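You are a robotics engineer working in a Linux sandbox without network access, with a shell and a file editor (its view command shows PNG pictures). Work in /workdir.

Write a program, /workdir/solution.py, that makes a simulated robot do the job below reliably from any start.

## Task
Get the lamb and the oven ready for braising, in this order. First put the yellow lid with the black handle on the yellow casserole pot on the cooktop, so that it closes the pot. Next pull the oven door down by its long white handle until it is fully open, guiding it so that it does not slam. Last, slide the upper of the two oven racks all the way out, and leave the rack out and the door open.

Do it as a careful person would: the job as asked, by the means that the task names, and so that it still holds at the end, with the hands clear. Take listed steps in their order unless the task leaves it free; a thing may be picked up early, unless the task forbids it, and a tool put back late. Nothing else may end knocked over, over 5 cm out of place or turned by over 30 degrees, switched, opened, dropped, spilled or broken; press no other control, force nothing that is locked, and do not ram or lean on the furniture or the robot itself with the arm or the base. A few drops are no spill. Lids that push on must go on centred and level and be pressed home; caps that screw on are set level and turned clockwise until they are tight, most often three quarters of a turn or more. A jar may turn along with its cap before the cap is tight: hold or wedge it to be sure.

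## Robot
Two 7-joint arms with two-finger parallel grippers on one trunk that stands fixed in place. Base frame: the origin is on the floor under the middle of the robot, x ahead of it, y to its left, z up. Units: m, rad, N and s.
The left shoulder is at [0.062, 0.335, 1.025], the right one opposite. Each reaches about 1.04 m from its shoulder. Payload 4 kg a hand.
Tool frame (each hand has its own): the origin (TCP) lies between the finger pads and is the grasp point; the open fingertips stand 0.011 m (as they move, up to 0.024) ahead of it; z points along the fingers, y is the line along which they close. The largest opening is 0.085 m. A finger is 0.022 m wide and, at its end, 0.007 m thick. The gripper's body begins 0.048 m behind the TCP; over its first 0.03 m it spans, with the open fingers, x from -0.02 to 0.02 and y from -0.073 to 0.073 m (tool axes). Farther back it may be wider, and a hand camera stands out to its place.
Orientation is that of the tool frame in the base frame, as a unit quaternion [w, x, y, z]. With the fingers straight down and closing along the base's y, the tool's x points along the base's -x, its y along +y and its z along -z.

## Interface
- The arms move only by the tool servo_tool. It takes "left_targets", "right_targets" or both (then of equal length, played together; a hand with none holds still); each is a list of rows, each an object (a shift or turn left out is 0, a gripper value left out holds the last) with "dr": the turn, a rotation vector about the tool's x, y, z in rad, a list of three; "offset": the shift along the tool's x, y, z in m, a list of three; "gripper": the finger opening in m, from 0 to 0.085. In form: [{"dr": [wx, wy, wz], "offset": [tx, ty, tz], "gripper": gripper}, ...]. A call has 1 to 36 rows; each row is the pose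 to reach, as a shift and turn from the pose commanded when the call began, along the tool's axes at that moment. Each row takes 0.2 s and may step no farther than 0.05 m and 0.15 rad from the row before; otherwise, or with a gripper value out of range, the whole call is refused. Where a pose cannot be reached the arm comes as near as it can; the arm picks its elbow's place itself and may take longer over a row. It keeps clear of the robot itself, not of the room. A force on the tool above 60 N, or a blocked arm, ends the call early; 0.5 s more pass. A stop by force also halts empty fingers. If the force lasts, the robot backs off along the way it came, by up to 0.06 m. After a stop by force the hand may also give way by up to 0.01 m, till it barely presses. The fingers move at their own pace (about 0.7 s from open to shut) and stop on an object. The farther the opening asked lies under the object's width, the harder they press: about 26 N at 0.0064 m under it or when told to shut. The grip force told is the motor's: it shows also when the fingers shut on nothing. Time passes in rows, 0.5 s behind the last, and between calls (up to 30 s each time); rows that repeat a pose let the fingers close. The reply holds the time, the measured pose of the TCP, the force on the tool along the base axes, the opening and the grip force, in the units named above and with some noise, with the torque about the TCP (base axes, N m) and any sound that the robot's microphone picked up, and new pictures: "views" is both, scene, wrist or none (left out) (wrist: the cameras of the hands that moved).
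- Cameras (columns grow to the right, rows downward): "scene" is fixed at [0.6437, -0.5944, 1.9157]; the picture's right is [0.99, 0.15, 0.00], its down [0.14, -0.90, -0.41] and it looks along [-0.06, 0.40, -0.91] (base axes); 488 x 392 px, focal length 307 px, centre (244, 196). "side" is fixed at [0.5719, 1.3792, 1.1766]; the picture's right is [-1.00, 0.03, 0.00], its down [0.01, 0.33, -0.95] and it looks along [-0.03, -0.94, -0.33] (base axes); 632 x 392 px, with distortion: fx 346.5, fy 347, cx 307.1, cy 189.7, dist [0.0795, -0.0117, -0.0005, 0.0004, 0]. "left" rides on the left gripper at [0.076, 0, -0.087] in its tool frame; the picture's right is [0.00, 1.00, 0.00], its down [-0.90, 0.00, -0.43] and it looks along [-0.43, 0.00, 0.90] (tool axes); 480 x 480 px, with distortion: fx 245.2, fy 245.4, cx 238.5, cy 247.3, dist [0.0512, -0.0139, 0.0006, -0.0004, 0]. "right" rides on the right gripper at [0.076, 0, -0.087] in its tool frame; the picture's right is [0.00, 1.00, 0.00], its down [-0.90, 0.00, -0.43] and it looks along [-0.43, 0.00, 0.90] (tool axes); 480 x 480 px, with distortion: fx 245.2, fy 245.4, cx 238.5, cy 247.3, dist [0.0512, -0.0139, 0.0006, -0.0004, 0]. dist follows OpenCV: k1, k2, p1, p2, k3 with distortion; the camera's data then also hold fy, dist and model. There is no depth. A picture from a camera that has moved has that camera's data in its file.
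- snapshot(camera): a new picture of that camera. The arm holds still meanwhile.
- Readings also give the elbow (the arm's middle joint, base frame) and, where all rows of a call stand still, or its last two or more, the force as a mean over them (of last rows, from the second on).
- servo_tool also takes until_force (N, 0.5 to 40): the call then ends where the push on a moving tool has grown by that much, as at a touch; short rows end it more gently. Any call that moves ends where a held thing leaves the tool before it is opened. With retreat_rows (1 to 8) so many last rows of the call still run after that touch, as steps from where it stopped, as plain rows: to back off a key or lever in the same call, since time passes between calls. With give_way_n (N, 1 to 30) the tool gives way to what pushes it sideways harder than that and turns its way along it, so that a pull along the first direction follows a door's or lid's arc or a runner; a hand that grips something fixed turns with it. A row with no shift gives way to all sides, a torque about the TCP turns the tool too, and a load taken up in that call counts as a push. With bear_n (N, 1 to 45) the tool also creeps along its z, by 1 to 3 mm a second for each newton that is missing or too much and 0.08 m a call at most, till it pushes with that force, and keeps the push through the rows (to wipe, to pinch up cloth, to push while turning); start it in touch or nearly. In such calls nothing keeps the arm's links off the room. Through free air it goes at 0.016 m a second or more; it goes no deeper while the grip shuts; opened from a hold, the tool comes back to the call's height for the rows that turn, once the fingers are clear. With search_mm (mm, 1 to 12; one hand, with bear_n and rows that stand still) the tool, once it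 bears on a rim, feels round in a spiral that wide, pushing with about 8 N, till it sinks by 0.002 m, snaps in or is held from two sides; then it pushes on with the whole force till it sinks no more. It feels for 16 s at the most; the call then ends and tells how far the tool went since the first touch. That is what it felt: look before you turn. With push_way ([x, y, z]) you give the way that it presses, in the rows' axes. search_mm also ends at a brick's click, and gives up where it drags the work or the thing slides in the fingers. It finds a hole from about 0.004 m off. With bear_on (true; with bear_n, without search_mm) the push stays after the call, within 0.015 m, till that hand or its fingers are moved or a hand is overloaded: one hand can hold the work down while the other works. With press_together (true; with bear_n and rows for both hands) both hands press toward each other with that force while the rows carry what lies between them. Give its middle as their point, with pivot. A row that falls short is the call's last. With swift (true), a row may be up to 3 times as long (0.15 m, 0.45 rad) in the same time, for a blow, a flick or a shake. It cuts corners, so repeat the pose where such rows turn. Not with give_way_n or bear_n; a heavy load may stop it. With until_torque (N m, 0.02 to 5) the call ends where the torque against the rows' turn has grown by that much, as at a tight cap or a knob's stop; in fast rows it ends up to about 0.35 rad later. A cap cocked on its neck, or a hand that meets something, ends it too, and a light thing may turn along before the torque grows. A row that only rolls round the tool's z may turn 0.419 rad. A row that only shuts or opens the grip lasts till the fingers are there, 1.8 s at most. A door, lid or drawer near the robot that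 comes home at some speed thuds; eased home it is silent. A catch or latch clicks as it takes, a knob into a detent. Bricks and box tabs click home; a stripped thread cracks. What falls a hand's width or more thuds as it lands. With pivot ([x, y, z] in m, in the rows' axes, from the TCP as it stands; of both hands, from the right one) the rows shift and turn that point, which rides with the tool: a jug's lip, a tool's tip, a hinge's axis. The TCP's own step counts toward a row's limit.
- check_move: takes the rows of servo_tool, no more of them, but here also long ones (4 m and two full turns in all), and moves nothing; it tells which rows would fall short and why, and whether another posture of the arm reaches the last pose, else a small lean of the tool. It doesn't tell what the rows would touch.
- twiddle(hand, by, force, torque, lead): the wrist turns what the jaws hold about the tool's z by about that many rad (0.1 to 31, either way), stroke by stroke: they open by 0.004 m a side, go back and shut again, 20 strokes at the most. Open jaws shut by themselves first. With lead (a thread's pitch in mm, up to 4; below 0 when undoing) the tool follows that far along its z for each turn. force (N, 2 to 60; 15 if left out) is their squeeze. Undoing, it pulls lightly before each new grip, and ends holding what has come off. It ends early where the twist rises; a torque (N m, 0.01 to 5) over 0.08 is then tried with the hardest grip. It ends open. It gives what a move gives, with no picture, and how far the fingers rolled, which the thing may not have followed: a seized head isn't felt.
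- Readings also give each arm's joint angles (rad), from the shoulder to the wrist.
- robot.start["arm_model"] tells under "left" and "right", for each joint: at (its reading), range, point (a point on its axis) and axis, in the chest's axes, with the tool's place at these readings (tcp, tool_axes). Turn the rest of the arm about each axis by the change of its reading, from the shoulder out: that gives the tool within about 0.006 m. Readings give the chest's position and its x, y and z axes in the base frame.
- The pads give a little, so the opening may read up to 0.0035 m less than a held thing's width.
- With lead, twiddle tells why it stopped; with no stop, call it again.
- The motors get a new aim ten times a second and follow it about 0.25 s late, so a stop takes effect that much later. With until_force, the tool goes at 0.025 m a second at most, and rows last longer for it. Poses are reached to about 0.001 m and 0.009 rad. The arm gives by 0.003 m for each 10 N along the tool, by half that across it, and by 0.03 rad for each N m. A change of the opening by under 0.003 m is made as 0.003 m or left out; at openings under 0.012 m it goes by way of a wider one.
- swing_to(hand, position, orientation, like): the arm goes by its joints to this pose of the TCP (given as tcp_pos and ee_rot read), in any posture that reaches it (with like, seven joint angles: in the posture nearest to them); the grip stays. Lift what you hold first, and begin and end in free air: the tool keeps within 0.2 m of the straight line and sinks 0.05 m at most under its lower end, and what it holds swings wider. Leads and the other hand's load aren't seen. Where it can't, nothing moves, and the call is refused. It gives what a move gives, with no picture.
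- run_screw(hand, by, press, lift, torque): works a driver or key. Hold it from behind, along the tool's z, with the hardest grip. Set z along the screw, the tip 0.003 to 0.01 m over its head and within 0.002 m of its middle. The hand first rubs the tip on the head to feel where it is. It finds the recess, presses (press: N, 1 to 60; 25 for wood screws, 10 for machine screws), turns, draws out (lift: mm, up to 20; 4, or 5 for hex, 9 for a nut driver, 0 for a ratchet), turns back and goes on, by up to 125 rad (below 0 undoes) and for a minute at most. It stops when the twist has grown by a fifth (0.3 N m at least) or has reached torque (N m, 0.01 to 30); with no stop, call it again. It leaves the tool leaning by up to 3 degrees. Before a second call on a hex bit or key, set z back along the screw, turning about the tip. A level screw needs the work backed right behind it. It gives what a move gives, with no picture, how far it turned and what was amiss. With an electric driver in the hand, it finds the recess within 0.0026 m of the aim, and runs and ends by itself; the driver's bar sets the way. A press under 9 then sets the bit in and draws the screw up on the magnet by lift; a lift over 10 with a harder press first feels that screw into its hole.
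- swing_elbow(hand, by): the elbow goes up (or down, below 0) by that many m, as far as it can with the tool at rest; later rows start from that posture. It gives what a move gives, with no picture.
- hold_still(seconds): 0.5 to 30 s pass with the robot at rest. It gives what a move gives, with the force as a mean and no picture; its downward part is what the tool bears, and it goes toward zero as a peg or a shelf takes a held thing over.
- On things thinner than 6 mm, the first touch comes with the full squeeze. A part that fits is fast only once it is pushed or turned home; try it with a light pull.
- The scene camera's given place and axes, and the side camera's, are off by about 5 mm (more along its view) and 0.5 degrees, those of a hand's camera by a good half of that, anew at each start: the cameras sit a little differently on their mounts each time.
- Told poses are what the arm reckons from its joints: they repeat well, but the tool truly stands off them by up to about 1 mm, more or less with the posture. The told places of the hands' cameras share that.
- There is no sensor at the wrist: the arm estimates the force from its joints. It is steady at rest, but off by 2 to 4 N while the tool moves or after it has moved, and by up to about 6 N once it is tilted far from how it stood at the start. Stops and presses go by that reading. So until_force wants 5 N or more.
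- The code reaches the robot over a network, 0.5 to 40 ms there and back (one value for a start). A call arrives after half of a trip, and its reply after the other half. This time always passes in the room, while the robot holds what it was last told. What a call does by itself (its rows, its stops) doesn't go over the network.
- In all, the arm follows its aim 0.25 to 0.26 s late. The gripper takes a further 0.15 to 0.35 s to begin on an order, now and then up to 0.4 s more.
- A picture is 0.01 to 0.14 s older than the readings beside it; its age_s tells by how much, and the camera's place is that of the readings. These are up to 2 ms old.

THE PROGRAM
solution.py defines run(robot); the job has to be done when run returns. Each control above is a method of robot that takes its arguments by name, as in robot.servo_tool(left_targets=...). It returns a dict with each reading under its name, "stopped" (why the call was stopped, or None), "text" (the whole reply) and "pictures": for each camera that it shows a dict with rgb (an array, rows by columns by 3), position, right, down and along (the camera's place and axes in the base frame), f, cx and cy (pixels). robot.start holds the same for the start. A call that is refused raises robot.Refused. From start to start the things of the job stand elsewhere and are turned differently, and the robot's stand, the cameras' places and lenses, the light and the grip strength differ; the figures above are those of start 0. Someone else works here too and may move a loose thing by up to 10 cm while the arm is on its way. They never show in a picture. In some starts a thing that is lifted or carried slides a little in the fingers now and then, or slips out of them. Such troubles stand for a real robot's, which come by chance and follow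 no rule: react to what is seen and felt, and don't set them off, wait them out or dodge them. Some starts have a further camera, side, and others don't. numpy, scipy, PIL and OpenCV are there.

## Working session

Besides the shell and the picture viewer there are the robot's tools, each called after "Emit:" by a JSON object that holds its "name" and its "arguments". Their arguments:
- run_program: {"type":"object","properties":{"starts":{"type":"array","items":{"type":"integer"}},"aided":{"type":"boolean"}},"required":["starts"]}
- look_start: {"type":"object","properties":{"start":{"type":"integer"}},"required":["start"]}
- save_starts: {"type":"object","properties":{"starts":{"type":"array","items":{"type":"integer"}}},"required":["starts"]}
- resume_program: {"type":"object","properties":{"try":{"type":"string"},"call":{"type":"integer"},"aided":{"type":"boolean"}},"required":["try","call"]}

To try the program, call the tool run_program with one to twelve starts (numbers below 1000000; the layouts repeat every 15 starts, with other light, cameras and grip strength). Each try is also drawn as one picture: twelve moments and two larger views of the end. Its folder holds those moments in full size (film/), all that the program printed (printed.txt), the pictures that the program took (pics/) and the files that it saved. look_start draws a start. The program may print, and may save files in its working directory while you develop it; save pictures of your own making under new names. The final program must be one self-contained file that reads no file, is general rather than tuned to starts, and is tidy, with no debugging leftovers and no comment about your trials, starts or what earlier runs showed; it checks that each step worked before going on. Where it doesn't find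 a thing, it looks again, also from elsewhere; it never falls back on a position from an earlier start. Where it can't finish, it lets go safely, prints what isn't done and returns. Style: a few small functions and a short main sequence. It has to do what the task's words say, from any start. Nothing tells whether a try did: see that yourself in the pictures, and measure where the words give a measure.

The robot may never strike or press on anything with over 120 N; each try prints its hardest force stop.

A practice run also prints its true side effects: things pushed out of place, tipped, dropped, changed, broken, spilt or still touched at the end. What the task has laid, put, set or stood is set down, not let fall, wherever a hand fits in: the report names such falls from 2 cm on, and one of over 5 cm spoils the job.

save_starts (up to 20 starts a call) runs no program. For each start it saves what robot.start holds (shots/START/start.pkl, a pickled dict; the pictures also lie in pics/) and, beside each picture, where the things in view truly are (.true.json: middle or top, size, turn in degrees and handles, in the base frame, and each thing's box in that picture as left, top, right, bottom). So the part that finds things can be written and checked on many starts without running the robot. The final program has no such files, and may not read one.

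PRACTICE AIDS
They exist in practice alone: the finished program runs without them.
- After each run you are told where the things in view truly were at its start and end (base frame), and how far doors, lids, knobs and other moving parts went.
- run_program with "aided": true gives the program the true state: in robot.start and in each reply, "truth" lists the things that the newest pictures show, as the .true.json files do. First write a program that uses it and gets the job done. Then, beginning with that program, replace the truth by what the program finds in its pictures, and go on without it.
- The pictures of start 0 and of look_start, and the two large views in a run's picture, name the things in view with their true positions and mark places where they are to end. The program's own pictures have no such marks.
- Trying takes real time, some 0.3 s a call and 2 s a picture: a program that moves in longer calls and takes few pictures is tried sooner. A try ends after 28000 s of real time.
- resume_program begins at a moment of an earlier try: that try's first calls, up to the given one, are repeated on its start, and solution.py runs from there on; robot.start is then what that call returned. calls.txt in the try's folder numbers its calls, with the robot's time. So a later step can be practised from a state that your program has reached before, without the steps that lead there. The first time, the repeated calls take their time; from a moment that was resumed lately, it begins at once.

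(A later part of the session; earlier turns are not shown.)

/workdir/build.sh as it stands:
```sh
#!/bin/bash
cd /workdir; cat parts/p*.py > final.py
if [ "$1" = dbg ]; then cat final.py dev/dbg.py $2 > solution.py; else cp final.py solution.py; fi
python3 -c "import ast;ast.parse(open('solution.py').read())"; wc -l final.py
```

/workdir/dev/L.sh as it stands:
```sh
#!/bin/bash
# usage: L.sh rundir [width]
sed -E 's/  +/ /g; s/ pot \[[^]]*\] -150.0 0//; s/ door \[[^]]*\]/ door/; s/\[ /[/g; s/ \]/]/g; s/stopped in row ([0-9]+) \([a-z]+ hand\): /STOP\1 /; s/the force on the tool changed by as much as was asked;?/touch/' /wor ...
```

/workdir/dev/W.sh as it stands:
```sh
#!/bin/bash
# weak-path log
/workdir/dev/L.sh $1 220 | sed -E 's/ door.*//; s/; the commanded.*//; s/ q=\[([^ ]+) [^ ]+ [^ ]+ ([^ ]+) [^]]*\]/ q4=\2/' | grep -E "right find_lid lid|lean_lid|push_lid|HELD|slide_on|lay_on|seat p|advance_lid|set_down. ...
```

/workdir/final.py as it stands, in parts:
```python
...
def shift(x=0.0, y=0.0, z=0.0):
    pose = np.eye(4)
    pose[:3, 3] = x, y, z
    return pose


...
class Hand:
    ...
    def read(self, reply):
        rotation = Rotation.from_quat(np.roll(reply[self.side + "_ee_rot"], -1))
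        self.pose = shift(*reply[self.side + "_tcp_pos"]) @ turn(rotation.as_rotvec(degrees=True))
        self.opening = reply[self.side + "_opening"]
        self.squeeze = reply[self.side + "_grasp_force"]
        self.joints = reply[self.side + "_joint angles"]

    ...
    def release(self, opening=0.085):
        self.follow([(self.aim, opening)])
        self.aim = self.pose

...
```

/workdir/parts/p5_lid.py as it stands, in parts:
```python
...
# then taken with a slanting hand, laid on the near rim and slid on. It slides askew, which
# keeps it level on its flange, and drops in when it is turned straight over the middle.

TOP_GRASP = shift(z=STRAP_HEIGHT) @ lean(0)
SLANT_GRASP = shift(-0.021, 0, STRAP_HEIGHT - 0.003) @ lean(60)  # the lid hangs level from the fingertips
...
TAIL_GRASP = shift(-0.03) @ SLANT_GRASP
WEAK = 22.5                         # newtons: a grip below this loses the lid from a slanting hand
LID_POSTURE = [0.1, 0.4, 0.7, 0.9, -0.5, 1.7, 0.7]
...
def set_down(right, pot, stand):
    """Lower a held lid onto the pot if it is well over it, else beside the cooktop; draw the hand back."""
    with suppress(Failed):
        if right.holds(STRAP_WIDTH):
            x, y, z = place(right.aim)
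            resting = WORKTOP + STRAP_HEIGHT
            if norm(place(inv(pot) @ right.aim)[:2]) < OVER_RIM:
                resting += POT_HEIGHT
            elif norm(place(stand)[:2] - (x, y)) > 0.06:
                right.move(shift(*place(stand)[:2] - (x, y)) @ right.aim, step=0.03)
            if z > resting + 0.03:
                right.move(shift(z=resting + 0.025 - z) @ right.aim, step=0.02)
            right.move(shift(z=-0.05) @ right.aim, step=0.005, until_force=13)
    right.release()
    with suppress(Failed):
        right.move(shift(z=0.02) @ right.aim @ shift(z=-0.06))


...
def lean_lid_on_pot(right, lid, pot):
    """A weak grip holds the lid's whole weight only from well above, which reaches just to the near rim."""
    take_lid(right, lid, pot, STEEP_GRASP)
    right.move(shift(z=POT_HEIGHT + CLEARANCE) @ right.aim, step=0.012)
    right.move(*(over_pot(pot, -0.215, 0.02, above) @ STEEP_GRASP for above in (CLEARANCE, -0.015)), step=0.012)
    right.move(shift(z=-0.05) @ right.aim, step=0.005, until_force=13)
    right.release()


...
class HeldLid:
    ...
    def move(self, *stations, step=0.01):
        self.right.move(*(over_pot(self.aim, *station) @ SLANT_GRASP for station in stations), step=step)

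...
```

Emit:
{"name": "run_program", "arguments": {"starts": [8,2,9,62], "aided": true}}

```text
start 8: the program ran to its end; ended at 133 s after 93 calls; force stops 0; side effects: none; picture: runs/048_start8/film.png
truly, at the start (base frame, m): casserole lid middle [0.388, -0.37, 0.952], turned 134.0 degrees; casserole pot middle [0.958, -0.344, 0.97], turned -150.0 degrees; oven door middle [0.869, 0.092, 0.516], turned to -0.0 degrees (shut 0.0, open 88.0)
truly, at the end (base frame, m): casserole lid middle [0.956, -0.341, 1.058], turned -150.0 degrees; casserole pot middle [0.956, -0.343, 0.97], turned -150.0 degrees; oven door middle [0.869, 0.092, 0.516], turned to -0.0 degrees (shut 0.0, open 88.0); back right burner knob middle [0.703, -0.038, 0.848], turned to 0.0 degrees (shut 0.0, open 190.0); front right burner knob middle [0.632, -0.108, 0.848], turned to 0.0 degrees (shut 0.0, open 190.0); oven dial middle [0.851, 0.111, 0.848], turned to 0.0 degrees (shut 0.0, open 240.0); pink cutting board middle [0.672, -0.672, 0.922], turned -135.0 degrees
truly, parts that move: oven door turns from 0 (shut) to 88 (open) degrees: -0 at the start, -0 to -0 on the way, -0 at the end; oven dial turns from 0 (shut) to 240 (open) degrees: 0 at the start, 0 to 0 on the way, 0 at the end; back right burner knob turns from 0 (shut) to 190 (open) degrees: 0 at the start, 0 to 0 on the way, 0 at the end; back left burner knob turns from 0 (shut) to 190 (open) degrees: 0 at the start, 0 to 0 on the way, 0 at the end; front right burner knob turns from 0 (shut) to 190 (open) degrees: 0 at the start, 0 to 0 on the way, 0 at the end; front left burner knob turns from 0 (shut) to 190 (open) degrees: 0 at the start, 0 to 0 on the way, 0 at the end; top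 kitchen unit drawer slides from 0 (shut) to 635 (open) mm: 0 at the start, 0 to 0 on the way, 0 at the end; second kitchen unit drawer slides from 0 (shut) to 635 (open) mm: 0 at the start, 0 to 0 on the way, 0 at the end
Stopped: lid only, rounds 5. Not done: oven door open, upper rack out.

start 2: the program ran to its end; ended at 119 s after 85 calls; force stops 0; side effects: none; picture: runs/048_start2/film.png
truly, at the start (base frame, m): casserole lid middle [0.444, -0.477, 0.952], turned 148.0 degrees; casserole pot middle [0.958, -0.345, 0.97], turned -150.0 degrees; oven door middle [0.869, 0.092, 0.516], turned to -0.0 degrees (shut 0.0, open 88.0)
truly, at the end (base frame, m): casserole lid middle [0.961, -0.345, 1.058], turned -150.0 degrees; casserole pot middle [0.958, -0.345, 0.97], turned -150.0 degrees; oven door middle [0.869, 0.092, 0.516], turned to -0.0 degrees (shut 0.0, open 88.0); back right burner knob middle [0.703, -0.038, 0.848], turned to 0.0 degrees (shut 0.0, open 190.0); front right burner knob middle [0.632, -0.109, 0.848], turned to 0.0 degrees (shut 0.0, open 190.0); oven dial middle [0.851, 0.111, 0.848], turned to 0.0 degrees (shut 0.0, open 240.0); pink cutting board middle [0.672, -0.672, 0.922], turned -135.0 degrees
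truly, parts that move: oven door turns from 0 (shut) to 88 (open) degrees: -0 at the start, -0 to -0 on the way, -0 at the end; oven dial turns from 0 (shut) to 240 (open) degrees: 0 at the start, 0 to 0 on the way, 0 at the end; back left burner knob turns from 0 (shut) to 190 (open) degrees: 0 at the start, 0 to 0 on the way, 0 at the end; back right burner knob turns from 0 (shut) to 190 (open) degrees: 0 at the start, 0 to 0 on the way, 0 at the end; front left burner knob turns from 0 (shut) to 190 (open) degrees: 0 at the start, 0 to 0 on the way, 0 at the end; front right burner knob turns from 0 (shut) to 190 (open) degrees: 0 at the start, 0 to 0 on the way, 0 at the end; top kitchen unit drawer slides from 0 (shut) to 635 (open) mm: 0 at the start, 0 to 0 on the way, 0 at the end; second kitchen unit drawer slides from 0 (shut) to 635 (open) mm: 0 at the start, 0 to 0 on the way, 0 at the end
Stopped: lid only, rounds 5. Not done: oven door open, upper rack out.

start 9: the program ran to its end; ended at 133 s after 96 calls; force stops 0; side effects: none; picture: runs/048_start9/film.png
truly, at the start (base frame, m): casserole lid middle [0.447, -0.454, 0.952], turned 46.0 degrees; casserole pot middle [0.958, -0.345, 0.97], turned -150.0 degrees; oven door middle [0.869, 0.092, 0.516], turned to -0.0 degrees (shut 0.0, open 88.0); front right burner knob middle [0.632, -0.109, 0.848], turned to 0.0 degrees (shut 0.0, open 190.0)
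truly, at the end (base frame, m): casserole lid middle [0.963, -0.344, 1.058], turned 31.0 degrees; casserole pot middle [0.961, -0.345, 0.97], turned -150.0 degrees; oven door middle [0.869, 0.092, 0.516], turned to -0.0 degrees (shut 0.0, open 88.0); back right burner knob middle [0.703, -0.038, 0.848], turned to 0.0 degrees (shut 0.0, open 190.0); front right burner knob middle [0.632, -0.109, 0.848], turned to 0.0 degrees (shut 0.0, open 190.0); oven dial middle [0.851, 0.111, 0.848], turned to 0.0 degrees (shut 0.0, open 240.0); pink cutting board middle [0.672, -0.672, 0.922], turned -135.0 degrees
truly, parts that move: oven door turns from 0 (shut) to 88 (open) degrees: -0 at the start, -0 to -0 on the way, -0 at the end; front right burner knob turns from 0 (shut) to 190 (open) degrees: 0 at the start, 0 to 0 on the way, 0 at the end; oven dial turns from 0 (shut) to 240 (open) degrees: 0 at the start, 0 to 0 on the way, 0 at the end; back right burner knob turns from 0 (shut) to 190 (open) degrees: 0 at the start, 0 to 0 on the way, 0 at the end; back left burner knob turns from 0 (shut) to 190 (open) degrees: 0 at the start, 0 to 0 on the way, 0 at the end; front left burner knob turns from 0 (shut) to 190 (open) degrees: 0 at the start, 0 to 0 on the way, 0 at the end; top kitchen unit drawer slides from 0 (shut) to 635 (open) mm: 0 at the start, 0 to 0 on the way, 0 at the end; second kitchen unit drawer slides from 0 (shut) to 635 (open) mm: 0 at the start, 0 to 0 on the way, 0 at the end
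Starting over with the lid: stopped in row 7 (right hand): the held thing left the tool; the commanded pose is now the measured one
Stopped: lid only, rounds 6. Not done: oven door open, upper rack out.

start 62: the program ran to its end; ended at 121 s after 84 calls; force stops 0; side effects: none; picture: runs/048_start62/film.png
truly, at the start (base frame, m): casserole lid middle [0.444, -0.477, 0.952], turned 148.0 degrees; casserole pot middle [0.958, -0.344, 0.97], turned -150.0 degrees; oven door middle [0.869, 0.092, 0.516], turned to -0.0 degrees (shut 0.0, open 88.0); front right burner knob middle [0.632, -0.108, 0.848], turned to 0.0 degrees (shut 0.0, open 190.0)
truly, at the end (base frame, m): casserole lid middle [0.957, -0.345, 1.058], turned -151.0 degrees; casserole pot middle [0.958, -0.344, 0.97], turned -150.0 degrees; oven door middle [0.869, 0.092, 0.516], turned to -0.0 degrees (shut 0.0, open 88.0); back right burner knob middle [0.703, -0.038, 0.848], turned to 0.0 degrees (shut 0.0, open 190.0); front right burner knob middle [0.632, -0.108, 0.848], turned to 0.0 degrees (shut 0.0, open 190.0); oven dial middle [0.851, 0.111, 0.848], turned to 0.0 degrees (shut 0.0, open 240.0); pink cutting board middle [0.672, -0.672, 0.922], turned -135.0 degrees
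truly, parts that move: oven door turns from 0 (shut) to 88 (open) degrees: -0 at the start, -0 to -0 on the way, -0 at the end; front right burner knob turns from 0 (shut) to 190 (open) degrees: 0 at the start, 0 to 0 on the way, 0 at the end; oven dial turns from 0 (shut) to 240 (open) degrees: 0 at the start, 0 to 0 on the way, 0 at the end; back right burner knob turns from 0 (shut) to 190 (open) degrees: 0 at the start, 0 to 0 on the way, 0 at the end; back left burner knob turns from 0 (shut) to 190 (open) degrees: 0 at the start, 0 to 0 on the way, 0 at the end; front left burner knob turns from 0 (shut) to 190 (open) degrees: 0 at the start, 0 to 0 on the way, 0 at the end; top kitchen unit drawer slides from 0 (shut) to 635 (open) mm: 0 at the start, 0 to 0 on the way, 0 at the end; second kitchen unit drawer slides from 0 (shut) to 635 (open) mm: 0 at the start, 0 to 0 on the way, 0 at the end
Stopped: lid only, rounds 5. Not done: oven door open, upper rack out.
```

```bash
cd /workdir && for s in 8 2 9 62; do dev/W.sh 048_start$s | grep -E "find_lid|STOP|CLOSES" | grep -v set_down | sed -E 's/ LOOK [0-9]+ right find_lid//; s/F=\[[^]]*\] op=[0-9.]+ //' | cut -c1-100; echo; done
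```

```text
 lid [0.388, -0.37, 0.952] 134.0 0
 lid [0.388, -0.37, 0.952] 134.0 0
 lid [0.593, -0.406, 0.952] -161.0 0
 71.8 r lean_lid_on_pot p=[0.7459 -0.4363 1.0453] q4=1.11 g20 STOP11 touch the
 lid [0.771, -0.426, 1.014] -160.0 30
 lid [0.9, -0.367, 1.062] -160.0 0
 lid [0.956, -0.341, 1.058] -150.0 0
 CLOSES True [0.9 -2. 0.1] [-0.2 0.1 -0.9]

 lid [0.444, -0.477, 0.952] 148.0 0
 lid [0.598, -0.407, 0.952] -160.0 0
 66.1 r lean_lid_on_pot p=[0.749 -0.4415 1.0439] q4=1.09 g22 STOP11 touch the
 lid [0.774, -0.431, 1.014] -160.0 30
 lid [0.923, -0.37, 1.062] -161.0 0
 lid [0.961, -0.345, 1.058] -150.0 0
 CLOSES True [1.5 1.6 1.8] [-0.5 -0. -0.2]

 lid [0.447, -0.454, 0.952] 46.0 0
 lid [0.59, -0.408, 0.952] 18.0 0
 51.6 r lean_lid_on_pot p=[0.5801 -0.4127 1.0529] q4=1.71 g29 STOP7 the held thing left the tool
 lid [0.592, -0.411, 0.952] 19.0 0
 lid [0.767, -0.427, 1.013] 20.0 30
 lid [0.916, -0.362, 1.061] 19.0 2
 lid [0.963, -0.344, 1.058] 31.0 0
 CLOSES True [2.2 -5.2 -0.] [-0.6 0.2 0.7]

 lid [0.444, -0.477, 0.952] 148.0 0
 lid [0.598, -0.409, 0.952] -161.0 0
 63.9 r lean_lid_on_pot p=[0.7486 -0.4425 1.0452] q4=1.09 g30 STOP11 touch the
 lid [0.771, -0.433, 1.018] -160.0 27
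 lid [0.771, -0.433, 1.018] -160.0 27
 lid [0.921, -0.369, 1.062] -160.0 0
 lid [0.957, -0.345, 1.058] -151.0 0
 CLOSES True [-0.9 -2.5 0.2] [-0.5 0.1 -1.6]
```

```bash
cd /workdir && cat > /tmp/ed.py <<'EOF'
def sub(f, a, b):
    p='/workdir/'+f; s=open(p).read()
    assert s.count(a)==1, (f, a, s.count(a))
    open(p,'w').write(s.replace(a,b))
l='parts/p5_lid.py'
sub(l,'''    right.move(shift(z=-0.05) @ right.aim, step=0.005, until_force=13)
    right.release()


def push''','''    right.move(shift(z=-0.06) @ right.aim, step=0.005, until_force=13)
    right.release()


def push''')
sub(l,'''# keeps it level on its flange, and drops in when it is turned straight over the middle.
''','''# keeps it level on its flange, and drops in when it is turned straight over the middle.
# A weak grip cannot bear it with a slanting hand: it leans the lid on the pot and pushes it up.
''')
sub(l,'''WEAK = 22.5                         # newtons: a grip below this loses the lid from a slanting hand''','''WEAK = 22.5                         # grip force in newtons''')
sub(l,'''    """A weak grip holds the lid's whole weight only from well above, which reaches just to the near rim."""''','''    """Carry the lid with a steep hand, which holds better but reaches less far, and lean it on the near rim."""''')
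print('ok')
EOF
python3 /tmp/ed.py && ./build.sh dbg && sed -n '/^TOP_GRASP/,/^def at_rest/p;/^def advance_lid/,$p' parts/p5_lid.py
```

```text
ok
796 final.py
TOP_GRASP = shift(z=STRAP_HEIGHT) @ lean(0)
SLANT_GRASP = shift(-0.021, 0, STRAP_HEIGHT - 0.003) @ lean(60)  # the lid hangs level from the fingertips
STEEP_GRASP = shift(-0.012, 0, STRAP_HEIGHT) @ lean(30)
TAIL_GRASP = shift(-0.03) @ SLANT_GRASP
WEAK = 22.5                         # grip force in newtons
LID_POSTURE = [0.1, 0.4, 0.7, 0.9, -0.5, 1.7, 0.7]
RIGHT_SHOULDER = np.array([0.062, -0.335])
TOP_REACH = 0.62                    # how far from the shoulder a lid can be taken from above
BESIDE_COOKTOP = np.array([-0.55, -0.17, WORKTOP])
ASKEW = -10
CLEARANCE = 0.06                    # over the rim, even for a lid that droops in the fingers
OVER_RIM = 0.135                    # within this of the pot's middle, the rim bears the lid
SHORT = 0.009                       # a lid this far short of the middle cannot be stirred in
IN_HAND = (0.01, 0.006, 0.01, 1, 4, 2)


def find_lid(right, pot, stand):
    """Search the worktop and the pot's top and side from one place after another, the nearest first."""
    lookouts = [stand @ shift(*aside, 0.3) @ lean(15) for aside in ((0, 0), (-0.2, 0), (-0.1, 0.15), (-0.15, -0.15))]
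    lookouts.append(over_pot(pot) @ SLANT_GRASP @ shift(z=-0.2))
    leaning = [over_pot(pot, along, across, -0.045) @ turn(-28 * Y)
               for along in (-0.25, -0.21, -0.17, -0.135) for across in (0, 0.04)]
    for lookout in sorted(lookouts, key=lambda pose: norm(place(pose) - place(right.aim))):
        with suppress(Failed):
            right.move(lookout)
            right.swing(lookout, LID_POSTURE)  # else the elbow wanders from round to round
        for camera in ("right", "scene"):
            view = right.look(camera)
            guesses = [guess for height in (0, POT_HEIGHT / 2, POT_HEIGHT) for guess in
                       candidates(view, LID, place(stand) + height * Z, 0.5, np.arange(0, 180, 10), 2)]
            lid = best_of(view, LID, [over_pot(pot, twist=0), *leaning, *guesses], [(POT, pot)], SURE)
            if lid is None:
                continue
            if camera == "right":  # the worktop's height shows how far the camera is off along its view
                right.camera_error += place(at_rest(lid) - lid)[2] / view.picture["along"][2]
            return at_rest(facing(lid, heading(stand)))
    raise Failed("the lid was not found")


def at_rest(lid):
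def advance_lid(left, right, lid, pot, stand):
    """Take the lid one stage on from where it lies; it is still in the hand afterwards."""
    along, _, height = carried(inv(pot) @ lid, LID_NOSE * X)
    on_pot = along > -0.12 and height > POT_HEIGHT / 2
    borne = norm(place(inv(pot) @ lid)[:2]) < OVER_RIM
    if not on_pot and not alike(lid, stand, 0.03, 10):
        return stand_lid(right, lid, pot, stand)
    if not borne and right.strength < WEAK:
        return push_lid_up(right, lid, pot) if on_pot else lean_lid_on_pot(right, lid, pot)
    take_lid(right, lid, pot, SLANT_GRASP)
    if not on_pot:
        right.move(shift(z=POT_HEIGHT + CLEARANCE) @ right.aim, step=0.025)
    held = HeldLid(left, right, pot)
    if not on_pot and (place(held.aim)[2] > WORKTOP + 0.01 or tilt(held.offset) > 8):
        raise Failed("the lid has slid too far in the fingers")
    if place(held.offset)[0] < -SHORT:
        if not borne or tilt(held.offset) > 3:
            held.lay_on(0.033 if on_pot else CLEARANCE)
        held.slide_on()
    held.seat()


def close_pot(left, right, oven):
    pot = find_pot(left, oven)
    stand = shift(*carried(oven, BESIDE_COOKTOP)) @ turn((heading(pot) + ASKEW) * Z)
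    right.move(right.aim @ turn(np.degrees(right.joints[6]) * Z))  # wrist to the middle of its range
    for _ in range(80):
        lid = find_lid(right, pot, stand)
        try:
            seen, pot = watch(left, lid, pot)
        except Failed:
            pot = find_pot(left, oven, [(LID, lid)])
            continue
        if seen is not None and closes(seen, pot):
            return
        try:
            advance_lid(left, right, lid, pot, stand)
        except Failed as trouble:
            print(f"Starting over with the lid: {trouble}")
        set_down(right, pot, stand)
    raise Failed("the lid would not go on")
```

```bash
cd /workdir; ls; cat build.sh; wc -l parts/* solution.py; cat parts/p1_geometry* parts/p2_models*
```

```text
build.sh
dev
final.py
good_036.py
parts
parts_032
parts_before_040
pics
runs
shots
solution.py
start0
#!/bin/bash
cd /workdir; cat parts/p*.py > final.py
if [ "$1" = dbg ]; then cat final.py dev/dbg.py $2 > solution.py; else cp final.py solution.py; fi
python3 -c "import ast;ast.parse(open('solution.py').read())"; wc -l final.py
   59 parts/p1_geometry.py
   79 parts/p2_models.py
  162 parts/p3_vision.py
   84 parts/p4_hand.py
  249 parts/p5_lid.py
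  163 parts/p6_oven.py
  837 solution.py
 1633 total
"""Close the casserole pot, open the oven door and slide the upper rack out.

Poses are 4 x 4 matrices in the base frame, lengths are in metres and angles in degrees.
The right hand puts the lid on while the left one watches; the left hand works the oven.
"""
from collections import namedtuple
from contextlib import suppress

import cv2
import numpy as np
from scipy.ndimage import gaussian_filter1d, maximum_filter
from scipy.spatial.transform import Rotation

X, Y, Z = np.eye(3)
inv, norm = np.linalg.inv, np.linalg.norm


class Failed(Exception):
    """A step could not be finished."""


# ---------------------------------------------------------------- poses

def shift(x=0.0, y=0.0, z=0.0):
    pose = np.eye(4)
    pose[:3, 3] = x, y, z
    return pose


def turn(rotation_vector):
    pose = np.eye(4)
    pose[:3, :3] = Rotation.from_rotvec(rotation_vector, degrees=True).as_matrix()
    return pose


def place(pose):
    return pose[:3, 3]


def spin(pose):
    return Rotation.from_matrix(pose[:3, :3]).as_rotvec(degrees=True)


def heading(pose):
    return np.degrees(np.arctan2(pose[1, 0], pose[0, 0]))


def tilt(pose):
    return np.degrees(np.arccos(min(pose[2, 2], 1.0)))


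def carried(pose, points):
    return points @ pose[:3, :3].T + place(pose)


def lean(angle):
    """The tool leaning from straight down toward +x, its camera on the upper side."""
    return turn(-angle * Y) @ turn(180 * X)


# ---------------------------------------------------------------- what the things look like
# A model has convex parts, each richer in its colour than what lies round it, and patches
# (colour, points that have it, points that lack it) for a first rough search.
# Lid and pot: origin under the middle, x along the handle or the ears.
# Oven: origin on the floor under the middle of the hinge, x along the hinge, y out of the oven.

Part = namedtuple("Part", "colour points")
Model = namedtuple("Model", "parts patches play")

YELLOW, DARK = np.array([0, 1, -0.9]), np.full(3, -1 / 6)
CLEAR_EDGE = 3                      # change of shade per pixel
FINGER_ROW = 265                    # a hand camera sees its own fingers below this row
SURE, LIKELY, FAINT = 0.65, 0.5, 0.3  # share of an outline needed: the better the guess, the less
CELL = 0.01                         # grid of the rough search

WORKTOP = 0.915
LID_NOSE = 0.142                    # half the lid's length
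STRAP_HEIGHT = 0.068                # middle of the lid's handle
STRAP_WIDTH = 0.022
FLANGE = 0.004                      # how far the lid reaches into the pot
POT_HEIGHT = 0.110
HINGE_HEIGHT = 0.239
WINDOW_HEIGHT = 0.5125              # middle of the door's window
HANDLE = np.array([0, 0.056, 0.506])  # the door's bar, from the hinge
HANDLE_WIDTH = 0.023
DOOR_EDGE = np.array([-0.03, -0.045, 0.53])  # near the top of its inner face
DOOR_SINKS = 41                     # beyond this the door goes down by its own weight
DOOR_OPEN = 88
RACK_FRONT = -0.059
RACK_TRAVEL = 0.27
RACK_BAR = 0.008


def oval(length, width, height, power=3.15, count=48):
    angle = np.linspace(0, 2 * np.pi, count, endpoint=False)
    x, y = np.cos(angle), np.sin(angle)
    radius = (abs(x) ** power + abs(y) ** power) ** (-1 / power)
    return np.column_stack([length * radius * x, width * radius * y, np.full(count, height)])


def lattice(xs, ys, zs):
    return np.array([(x, y, z) for x in xs for y in ys for z in zs], float)


def lid_model():
    dome = np.vstack([oval(LID_NOSE - inset, 0.104 - inset, z) for inset, z in
                      ((0, 0.004), (0.0008, 0.014), (0.0028, 0.024), (0.013, 0.031), (0.04, 0.035))])
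    strands = np.array([oval(0.0787 + out, 0.0344 + out, y, 3.5)[:25, [0, 2, 1]] + 0.033 * Z
                        for y, out, _ in oval(0.0115, 0.0045, 0, count=12)])
    strap = [Part(DARK, strands[:, i:j + 1].reshape(-1, 3)) for i, j in ((0, 5), (5, 8), (8, 16), (16, 19), (19, 24))]
    along = np.linspace(-0.06, 0.06, 7)
    patches = [(YELLOW, oval(0.12, 0.085, 0.025, count=20), oval(0.165, 0.125, 0.015, count=20)),
               (DARK, lattice(along, [0], [STRAP_HEIGHT]), lattice(along, [-0.035, 0.035], [STRAP_HEIGHT]))]
    return Model([Part(YELLOW, dome), *strap], patches, np.array([0.03, 0.03, 0.02, 8, 8, 15]))


def pot_model():
    wall = np.vstack([oval(*ring, 3.25) for ring in
                      ((0.110, 0.0785, 0), (0.1193, 0.087, 0.012), (0.124, 0.0907, 0.035), (0.1312, 0.096, 0.095))])
    lip = np.vstack([oval(0.1367, 0.101, z, 3.25) for z in (0.0985, 0.109)])
    ear = np.vstack([lattice([x], [-y, y], [0.09, 0.101]) for x, y in ((0.156, 0.0336), (0.13, 0.053))])
    patches = [(YELLOW, np.vstack([oval(0.115, 0.08, 0.02, count=16), oval(0.127, 0.092, 0.08, count=16)]),
                np.vstack([oval(0.18, 0.14, z, count=16) for z in (0, 0.12)]))]
    parts = [Part(YELLOW, points) for points in (wall, lip, ear, ear * (-1, 1, 1))]
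    return Model(parts, patches, np.array([0.03, 0.03, 0.004, 0.5, 0.5, 15]))


def oven_model():
    window = lattice([-0.24, 0.24], [0.005], [WINDOW_HEIGHT - 0.1345, WINDOW_HEIGHT + 0.1345])
    across = np.linspace(-0.21, 0.21, 7)
    patches = [(DARK, lattice(across, [0.005], [0.42, 0.6]), lattice(across, [0.005], [0.33, 0.72])),
               (DARK, lattice([-0.21, 0.21], [0.005], [0.42, 0.6]), lattice([-0.27, 0.27], [0.005], [0.42, 0.6])),
               (DARK, lattice(1.5 * across, [-0.03], [WORKTOP]), lattice(1.5 * across, [0.01], [WORKTOP]))]
    return Model([Part(DARK, window)], patches, np.array([0.03, 0.03, 0.004, 0.5, 0.5, 5]))


LID, POT, OVEN = lid_model(), pot_model(), oven_model()
```

```bash
cd /workdir; cat parts/p3_vision* parts/p4_hand*
```

```text
# ---------------------------------------------------------------- seeing

class View:
    """A picture with its camera."""

    def __init__(self, picture, on_hand):
        self.picture = picture
        self.rgb = cv2.GaussianBlur(picture["rgb"].astype(np.float32), (0, 0), 0.7)
        self.axes = np.column_stack([picture[key] for key in ("right", "down", "along")])
        height, width = self.rgb.shape[:2]
        self.corner = np.array([width - 2, FINGER_ROW if on_hand else height - 2])

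    def rays(self, points):
        local = (points - self.picture["position"]) @ self.axes
        return local[..., :2] / np.maximum(local[..., 2:], 0.01)

    def pixels(self, points):
        lens = self.picture
        x, y = np.moveaxis(self.rays(points), -1, 0)
        k1, k2, p1, p2, k3 = lens.get("dist", np.zeros(5))
        r2 = np.minimum(x * x + y * y, 2.5)
        radial = 1 + r2 * (k1 + r2 * (k2 + r2 * k3))
        u = x * radial + 2 * p1 * x * y + p2 * (r2 + 2 * x * x)
        v = y * radial + 2 * p2 * x * y + p1 * (r2 + 2 * y * y)
        return np.stack([lens["cx"] + lens["f"] * u, lens["cy"] + lens.get("fy", lens["f"]) * v], -1) - 0.5

    def shows(self, pixels):
        return np.all((pixels > 1) & (pixels < self.corner), -1)

    def shade(self, pixels, colour):
        """How much of that colour a two-dimensional array of pixels has."""
        grid = pixels.astype(np.float32)
        return cv2.remap(self.rgb, grid, None, cv2.INTER_LINEAR, borderMode=cv2.BORDER_REPLICATE) @ colour


def hull(view, pose, points):
    rays = view.rays(carried(pose, points)).astype(np.float32)
    order = cv2.convexHull(rays, returnPoints=False)[:, 0]
    return order, rays[order]


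def outline(view, model, pose, others):
    """Yield, part by part, the uncovered points of the outline with their outward normals in the picture."""
    for part in model.parts:
        order, _ = hull(view, pose, part.points)
        loop = part.points[np.append(order, order[0])]
        run = np.append(0, np.cumsum(norm(np.diff(view.pixels(carried(pose, loop)), axis=0), axis=1)))
        at = np.linspace(0, run[-1], int(np.clip(run[-1] / 5, 4, 120)), endpoint=False) + 0.3
        points, ahead = (np.column_stack([np.interp(at + step, run, c) for c in loop.T]) for step in (0, 0.3))
        way = view.pixels(carried(pose, ahead)) - view.pixels(carried(pose, points))
        normals = way[:, ::-1] * (1, -1) / (norm(way, axis=1, keepdims=True) + 1e-9)
        rays = view.rays(carried(pose, points)) + 0.004 * normals
        free = np.ones(len(points), bool)
        for thing, where in [(model, pose), *others]:
            for cover in thing.parts:
                if cover is not part and cover.colour is part.colour:
                    polygon = hull(view, where, cover.points)[1]
                    free &= [cv2.pointPolygonTest(polygon, tuple(ray), False) < 0 for ray in rays]
        if free.any():
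            yield part.colour, points[free], normals[free]


def edges(view, model, pose, others, reach):
    """Model points, normals, the nearby edge's place along each normal, and a weight (NaN: out of sight)."""
    steps = np.arange(-reach - 3, reach + 3.1, 0.5)
    found = []
    for colour, points, normals in outline(view, model, pose, others):
        pixels = view.pixels(carried(pose, points))
        profile = view.shade(pixels[:, None] + steps[:, None] * normals[:, None], colour)
        fall = -2 * gaussian_filter1d(profile, 1.5, axis=1, order=1)
        best = np.argmax((fall * np.exp(-0.5 * (steps / reach) ** 2))[:, 6:-6], axis=1) + 6
        before, peak, after = (fall[np.arange(len(best)), best + k] for k in (-1, 0, 1))
        offset = steps[best] + np.clip(0.25 * (after - before) / np.maximum(2 * peak - before - after, 1e-6), -0.5, 0.5)
        weight = np.where(view.shows(pixels), np.clip(peak / CLEAR_EDGE - 0.3, 0, 1), np.nan)
        found.append((points, normals, np.sum(pixels * normals, 1) + offset, weight))
    return [np.concatenate(column) for column in zip(*found)]


def fit(view, model, guess, others=(), play=None, reaches=(16, 12, 8, 6, 4, 3, 3)):
    """Fit the model's outline to the picture; play is how far it may shift and turn in its own axes.

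    Returns the pose and the share of the outline that the picture bears out.
    """
    play = model.play if play is None else np.array(play)

    def posed(change):
        return guess @ shift(*(change * play)[:3]) @ turn((change * play)[3:])

    def misses(change):
        return np.sum(view.pixels(carried(posed(change), points)) * normals, 1) - targets

    change = np.zeros(6)
    for reach in reaches:
        points, normals, targets, weight = edges(view, model, posed(change), others, reach)
        for _ in range(3):
            miss = misses(change)
            slope = np.column_stack([(misses(change + 0.01 * e) - miss) / 0.01 for e in np.eye(6)])
            trust = np.nan_to_num(weight) / (1 + (4 * miss / reach) ** 2) * (1.5 / reach) ** 2
            change -= np.linalg.solve(slope.T * trust @ slope + np.eye(6), slope.T * trust @ miss + change)
    in_sight = max(np.isfinite(weight).sum(), 0.4 * len(weight))
    return posed(change), np.sum((weight > 0.3) & (abs(misses(change)) < 1.3)) / in_sight


def candidates(view, model, around, reach, headings, count=4):
    """The upright poses near a point at which the model's patches of colour suit the picture best."""
    pad = int(max(norm(points[:, :2], axis=1).max() for pair in model.patches for points in pair[1:]) / CELL) + 1
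    size = 2 * int(reach / CELL) + 1
    ticks = (np.arange(size + 2 * pad) - size // 2 - pad) * CELL
    grid = around + ticks[:, None, None] * X + ticks[None, :, None] * Y

    def mean_shade(colour, points):
        total = np.zeros((2, len(headings), size, size), np.float32)
        for height in np.unique(points[:, 2]):
            pixels = view.pixels(grid + height * Z)
            layer = np.float32(view.shows(pixels) * [view.shade(pixels, colour), np.ones(grid.shape[:2])])
            for k, angle in enumerate(headings):
                cells = carried(turn(angle * Z), points[points[:, 2] == height])[:, :2] / CELL
                for i, j in np.rint(cells).astype(int) + pad:
                    total[:, k] += layer[:, i:i + size, j:j + size]
        return total[0] / np.maximum(total[1], 1), total[1] / len(points)

    score = 1.0
    for colour, inside, outside in model.patches:
        (inner, inner_seen), (outer, outer_seen) = mean_shade(colour, inside), mean_shade(colour, outside)
        score = score * np.maximum(inner - outer, 0) * np.minimum(2 * np.minimum(inner_seen, outer_seen), 1) ** 2
    peaks = np.argwhere((score == maximum_filter(score, 5)) & (score > 0))
    peaks = sorted(peaks, key=lambda peak: -score[tuple(peak)])[:count]
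    return [shift(*grid[i + pad, j + pad]) @ turn(headings[k] * Z) for k, i, j in peaks]


def search(view, model, around, reach, headings, others=()):
    """The best fit among the candidates, or None if the picture bears out too little of it."""
    return best_of(view, model, candidates(view, model, around, reach, headings), others, SURE)


def best_of(view, model, guesses, others, least, play=None):
    pose, share = max((fit(view, model, guess, others, play) for guess in guesses),
                      key=lambda result: result[1], default=(None, 0))
    return pose if share >= least else None


def locate(view, model, guess, others):
    """Find a thing again, at the guess or shifted on its support; None if it is not there."""
    headings = heading(guess) + np.arange(-60, 61, 10)
    guesses = [guess, *candidates(view, model, place(guess), 0.15, headings)]
    return best_of(view, model, guesses, others, LIKELY)


def upright(pose, height):
    return shift(*place(pose)[:2], height) @ turn(heading(pose) * Z)


def facing(pose, angle):
    """Of a lid's or pot's two ends, put the one nearer to that heading in front."""
    return pose if np.cos(np.radians(heading(pose) - angle)) >= 0 else pose @ turn(180 * Z)


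def alike(pose, other, distance, angle):
    change = inv(pose) @ other
    return norm(place(change)) < distance and norm(spin(change)) < angle


# ---------------------------------------------------------------- moving

class Hand:
    """One arm with its gripper and camera."""

    def __init__(self, robot, side):
        self.robot, self.side = robot, side
        self.read(robot.start)
        self.aim = self.pose
        self.camera_error = 0.0
        self.strength = np.inf

    def read(self, reply):
        rotation = Rotation.from_quat(np.roll(reply[self.side + "_ee_rot"], -1))
        self.pose = shift(*reply[self.side + "_tcp_pos"]) @ turn(rotation.as_rotvec(degrees=True))
        self.opening = reply[self.side + "_opening"]
        self.squeeze = reply[self.side + "_grasp_force"]
        self.joints = reply[self.side + "_joint angles"]

    def call(self, control, **arguments):
        try:
            reply = control(**arguments)
        except self.robot.Refused as refusal:
            raise Failed(f"the {self.side} arm refused a move: {refusal}") from None
        self.read(reply)
        return reply["stopped"]

    def follow(self, path, **options):
        """Go through (pose, opening or None) rows; True if until_force ended the move at a touch."""
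        for first in range(0, len(path), 36):
            rows, start = [], inv(self.aim)
            for pose, opening in path[first:first + 36]:
                step = start @ pose
                rows.append({"offset": place(step).tolist(), "dr": np.radians(spin(step)).tolist()})
                if opening is not None:
                    rows[-1]["gripper"] = float(opening)
            stopped = self.call(self.robot.servo_tool, **{self.side + "_targets": rows}, **options)
            short = not alike(self.pose, pose, 0.025, 10)
            self.aim = self.pose if stopped or short else pose
            if stopped and "as was asked" in stopped:
                return True
            if stopped or short:
                raise Failed(stopped or f"the {self.side} hand fell short of a pose")
        return False

    def move(self, *poses, step=0.04, opening=None, **options):
        """Go in straight lines through the poses, by at most step per row."""
        path, start = [], self.aim
        for pose in poses:
            way, rotation = place(pose) - place(start), spin(inv(start) @ pose)
            rows = int(max(norm(way) / step, norm(rotation) / min(7, 250 * step))) + 1
            path += [(shift(*way * k / rows) @ start @ turn(rotation * k / rows), opening) for k in range(1, rows + 1)]
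            start = pose
        return self.follow(path, **options)

    def swing(self, pose, posture):
        quaternion = np.roll(Rotation.from_matrix(pose[:3, :3]).as_quat(), 1)
        stopped = self.call(self.robot.swing_to, hand=self.side, position=place(pose).tolist(),
                            orientation=quaternion.tolist(), like=posture)
        self.aim = self.pose
        if stopped:
            raise Failed(stopped)

    def holds(self, width):
        return abs(self.opening - width) < 0.004

    def pinch(self, width):
        self.follow([(self.aim, 0)])
        if not self.holds(width):
            raise Failed(f"the {self.side} fingers shut to {self.opening:.3f} m, not to {width} m")
        self.strength = self.squeeze

    def release(self, opening=0.085):
        self.follow([(self.aim, opening)])
        self.aim = self.pose

    def look(self, camera=None):
        camera = camera or self.side
        picture = dict(self.robot.snapshot(camera=camera)["pictures"][camera])
        if camera == self.side:
            picture["position"] = picture["position"] + self.camera_error * np.array(picture["along"])
        return View(picture, camera == self.side)
```

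```bash
cd /workdir; cat parts/p5_lid*
```

```text
# ---------------------------------------------------------------- finding the oven and the pot

SURVEY_POSTURE = [-0.7, 0.1, -0.3, 1.7, -0.8, 0.9, 1.2]


def before_oven(oven, along, out, height, angle):
    """The tool in front of the oven, leaning toward it."""
    return oven @ shift(along, out, height) @ turn(-90 * Z) @ lean(angle)


def find_oven(left):
    """Look round from above the worktop, then measure the oven from straight in front."""
    for bearing in (-30, 0, -55, 30):
        left.swing(shift(0.55, 0.33, 1.17) @ turn(bearing * Z) @ lean(48), SURVEY_POSTURE)
        oven = search(left.look(), OVEN, 0.75 * X, 0.55, np.arange(0, 180, 4))
        if oven is None:
            continue
        left.move(before_oven(oven, 0, 0.38, 0.95, 58))
        oven = search(left.look(), OVEN, place(oven) * (1, 1, 0), 0.3, heading(oven) + np.arange(-12, 13, 4))
        left.move(shift(z=0.22) @ left.aim)
        if oven is not None:
            return upright(oven @ shift(z=WINDOW_HEIGHT), 0)
    raise Failed("the oven was not found")


def find_pot(left, oven, others=()):
    """Find the pot on the cooktop and leave the left camera watching its long side."""
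    cooktop = carried(oven, np.array([0, -0.25, WORKTOP]))
    for along, height in ((0, 1.15), (-0.15, 1.2), (0.15, 1.1)):
        left.move(before_oven(oven, along, 0.12, height, 72))
        pot = search(left.look(), POT, cooktop, 0.35, np.arange(0, 180, 10), others)
        if pot is not None:
            pot = facing(upright(pot, WORKTOP), 0)
            left.move(pot @ shift(-0.04, 0.36, 0.175) @ turn(-90 * Z) @ lean(76))
            return pot
    raise Failed("the pot was not found")


# ---------------------------------------------------------------- the lid
# The cooktop lies at the end of the right arm's reach. So the lid is first stood beside it,
# then taken with a slanting hand, laid on the near rim and slid on. It slides askew, which
# keeps it level on its flange, and drops in when it is turned straight over the middle.
# A weak grip cannot bear it with a slanting hand: it leans the lid on the pot and pushes it up.

TOP_GRASP = shift(z=STRAP_HEIGHT) @ lean(0)
SLANT_GRASP = shift(-0.021, 0, STRAP_HEIGHT - 0.003) @ lean(60)  # the lid hangs level from the fingertips
STEEP_GRASP = shift(-0.012, 0, STRAP_HEIGHT) @ lean(30)
TAIL_GRASP = shift(-0.03) @ SLANT_GRASP
WEAK = 22.5                         # grip force in newtons
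LID_POSTURE = [0.1, 0.4, 0.7, 0.9, -0.5, 1.7, 0.7]
RIGHT_SHOULDER = np.array([0.062, -0.335])
TOP_REACH = 0.62                    # how far from the shoulder a lid can be taken from above
BESIDE_COOKTOP = np.array([-0.55, -0.17, WORKTOP])
ASKEW = -10
CLEARANCE = 0.06                    # over the rim, even for a lid that droops in the fingers
OVER_RIM = 0.135                    # within this of the pot's middle, the rim bears the lid
SHORT = 0.009                       # a lid this far short of the middle cannot be stirred in
IN_HAND = (0.01, 0.006, 0.01, 1, 4, 2)


def find_lid(right, pot, stand):
    """Search the worktop and the pot's top and side from one place after another, the nearest first."""
    lookouts = [stand @ shift(*aside, 0.3) @ lean(15) for aside in ((0, 0), (-0.2, 0), (-0.1, 0.15), (-0.15, -0.15))]
    lookouts.append(over_pot(pot) @ SLANT_GRASP @ shift(z=-0.2))
    leaning = [over_pot(pot, along, across, -0.045) @ turn(-28 * Y)
               for along in (-0.25, -0.21, -0.17, -0.135) for across in (0, 0.04)]
    for lookout in sorted(lookouts, key=lambda pose: norm(place(pose) - place(right.aim))):
        with suppress(Failed):
            right.move(lookout)
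            right.swing(lookout, LID_POSTURE)  # else the elbow wanders from round to round
        for camera in ("right", "scene"):
            view = right.look(camera)
            guesses = [guess for height in (0, POT_HEIGHT / 2, POT_HEIGHT) for guess in
                       candidates(view, LID, place(stand) + height * Z, 0.5, np.arange(0, 180, 10), 2)]
            lid = best_of(view, LID, [over_pot(pot, twist=0), *leaning, *guesses], [(POT, pot)], SURE)
            if lid is None:
                continue
            if camera == "right":  # the worktop's height shows how far the camera is off along its view
                right.camera_error += place(at_rest(lid) - lid)[2] / view.picture["along"][2]
            return at_rest(facing(lid, heading(stand)))
    raise Failed("the lid was not found")


def at_rest(lid):
    """Level the pose of a lid that lies flat on the worktop."""
    return upright(lid, WORKTOP) if abs(place(lid)[2] - WORKTOP) < 0.016 and tilt(lid) < 2.5 else lid


def take_lid(right, lid, pot, grasp):
    """Close in on the handle, looking again at each distance till the lid is where it was last seen."""
    for distance in (0.1, 0.04):
        for _ in range(6):
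            right.move(lid @ grasp @ shift(z=-distance), opening=0.085)
            seen = locate(right.look(), LID, lid, [(POT, pot)])
            if seen is None:
                raise Failed("the lid is no longer where it was")
            lid, before = at_rest(seen), lid
            if alike(lid, before, 0.006, 3):
                break
    if right.move(lid @ grasp, step=0.02, until_force=12):
        raise Failed("the hand met something on its way to the lid's handle")
    right.pinch(STRAP_WIDTH)


def set_down(right, pot, stand):
    """Lower a held lid onto the pot if it is well over it, else beside the cooktop; draw the hand back."""
    with suppress(Failed):
        if right.holds(STRAP_WIDTH):
            x, y, z = place(right.aim)
            resting = WORKTOP + STRAP_HEIGHT
            if norm(place(inv(pot) @ right.aim)[:2]) < OVER_RIM:
                resting += POT_HEIGHT
            elif norm(place(stand)[:2] - (x, y)) > 0.06:
                right.move(shift(*place(stand)[:2] - (x, y)) @ right.aim, step=0.03)
            if z > resting + 0.03:
                right.move(shift(z=resting + 0.025 - z) @ right.aim, step=0.02)
            right.move(shift(z=-0.05) @ right.aim, step=0.005, until_force=13)
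    right.release()
    with suppress(Failed):
        right.move(shift(z=0.02) @ right.aim @ shift(z=-0.06))


def stand_lid(right, lid, pot, stand):
    """Carry the lid, low over the worktop, to where the slanting hand can take it."""
    grasp = TOP_GRASP if norm(place(lid)[:2] - RIGHT_SHOULDER) < TOP_REACH else SLANT_GRASP
    take_lid(right, lid, pot, grasp)
    right.move(shift(z=0.025) @ right.aim, step=0.012)
    right.move(upright(stand, place(lid)[2] + 0.025) @ grasp, step=0.03)


def over_pot(pot, along=0.0, across=0.0, above=0.0, twist=ASKEW):
    """A pose of the lid, from riding on the middle of the rim."""
    return pot @ shift(along, across, POT_HEIGHT + above) @ turn(twist * Z)


def lean_lid_on_pot(right, lid, pot):
    """Carry the lid with a steep hand, which holds better but reaches less far, and lean it on the near rim."""
    take_lid(right, lid, pot, STEEP_GRASP)
    right.move(shift(z=POT_HEIGHT + CLEARANCE) @ right.aim, step=0.012)
    right.move(*(over_pot(pot, -0.215, 0.02, above) @ STEEP_GRASP for above in (CLEARANCE, -0.015)), step=0.012)
    right.move(shift(z=-0.06) @ right.aim, step=0.005, until_force=13)
    right.release()


def push_lid_up(right, lid, pot):
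    """Raise the tail of a leaning lid, leaving part of its weight to the rim, and slide it up."""
    take_lid(right, lid, pot, TAIL_GRASP)
    right.move(*(over_pot(pot, along, 0, 0.006) @ TAIL_GRASP for along in (-0.185, -0.04)), step=0.01)


def watch(left, lid, pot):
    """The lid and the pot as the left camera sees them, both in one picture."""
    view = left.look()
    pot = locate(view, POT, pot, [(LID, lid)])
    if pot is None:
        raise Failed("the pot is no longer in sight")
    return best_of(view, LID, [lid], [(POT, pot)], FAINT, IN_HAND), upright(pot, place(pot)[2])


class HeldLid:
    """The lid in the slanting right hand, steered by what the left camera sees of it and the pot."""

    def __init__(self, left, right, pot):
        self.left, self.right, self.pot = left, right, pot
        self.look()

    def look(self):
        ideal = self.right.pose @ inv(SLANT_GRASP)
        seen, self.pot = watch(self.left, ideal, self.pot)
        lid = ideal if seen is None else seen
        self.offset = inv(self.pot) @ lid
        self.aim = shift(*(ideal - lid)[:3] @ (0, 0, STRAP_HEIGHT, 1)) @ self.pot

    def move(self, *stations, step=0.01):
        self.right.move(*(over_pot(self.aim, *station) @ SLANT_GRASP for station in stations), step=step)

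    def lay_on(self, height):
        """Bring it over the near rim at that height and lay its nose on the rim."""
        self.move((-0.19, 0, height), step=0.03)
        self.look()
        self.move((-0.14, 0, 0.013))

    def slide_on(self):
        """Slide it along the rim, nearly to the middle."""
        self.move((-0.03, 0, 0.013), (-0.03, 0, 0.006))
        self.look()
        self.move((-0.011, 0, 0.006))

    def seat(self):
        """Turn it straight over the middle and stir it till the hand feels it drop in."""
        riding, low = place(self.right.pose)[2], -FLANGE / 2
        self.move((0, 0, 0.002, 0), (0, 0, low, 0), step=0.006)
        for radius in (0.003, 0.005, 0.007):
            if riding - place(self.right.pose)[2] > 0.7 * FLANGE:
                return
            self.look()
            if place(self.offset)[0] < -SHORT:
                raise Failed("the lid caught on the far rim")
            circle = [(1.3 * radius * np.cos(a), radius * np.sin(a), low, 0) for a in np.linspace(0, 2 * np.pi, 13)]
            self.move(*circle, (0, 0, low, 0))


def closes(lid, pot):
    offset = inv(over_pot(pot, above=-FLANGE, twist=0)) @ lid
    return np.all(abs(place(offset)) < (0.006, 0.008, 0.007)) and norm(spin(offset)) < 4


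def advance_lid(left, right, lid, pot, stand):
    """Take the lid one stage on from where it lies; it is still in the hand afterwards."""
    along, _, height = carried(inv(pot) @ lid, LID_NOSE * X)
    on_pot = along > -0.12 and height > POT_HEIGHT / 2
    borne = norm(place(inv(pot) @ lid)[:2]) < OVER_RIM
    if not on_pot and not alike(lid, stand, 0.03, 10):
        return stand_lid(right, lid, pot, stand)
    if not borne and right.strength < WEAK:
        return push_lid_up(right, lid, pot) if on_pot else lean_lid_on_pot(right, lid, pot)
    take_lid(right, lid, pot, SLANT_GRASP)
    if not on_pot:
        right.move(shift(z=POT_HEIGHT + CLEARANCE) @ right.aim, step=0.025)
    held = HeldLid(left, right, pot)
    if not on_pot and (place(held.aim)[2] > WORKTOP + 0.01 or tilt(held.offset) > 8):
        raise Failed("the lid has slid too far in the fingers")
    if place(held.offset)[0] < -SHORT:
        if not borne or tilt(held.offset) > 3:
            held.lay_on(0.033 if on_pot else CLEARANCE)
        held.slide_on()
    held.seat()


def close_pot(left, right, oven):
    pot = find_pot(left, oven)
    stand = shift(*carried(oven, BESIDE_COOKTOP)) @ turn((heading(pot) + ASKEW) * Z)
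    right.move(right.aim @ turn(np.degrees(right.joints[6]) * Z))  # wrist to the middle of its range
    for _ in range(80):
        lid = find_lid(right, pot, stand)
        try:
            seen, pot = watch(left, lid, pot)
        except Failed:
            pot = find_pot(left, oven, [(LID, lid)])
            continue
        if seen is not None and closes(seen, pot):
            return
        try:
            advance_lid(left, right, lid, pot, stand)
        except Failed as trouble:
            print(f"Starting over with the lid: {trouble}")
        set_down(right, pot, stand)
    raise Failed("the lid would not go on")
```

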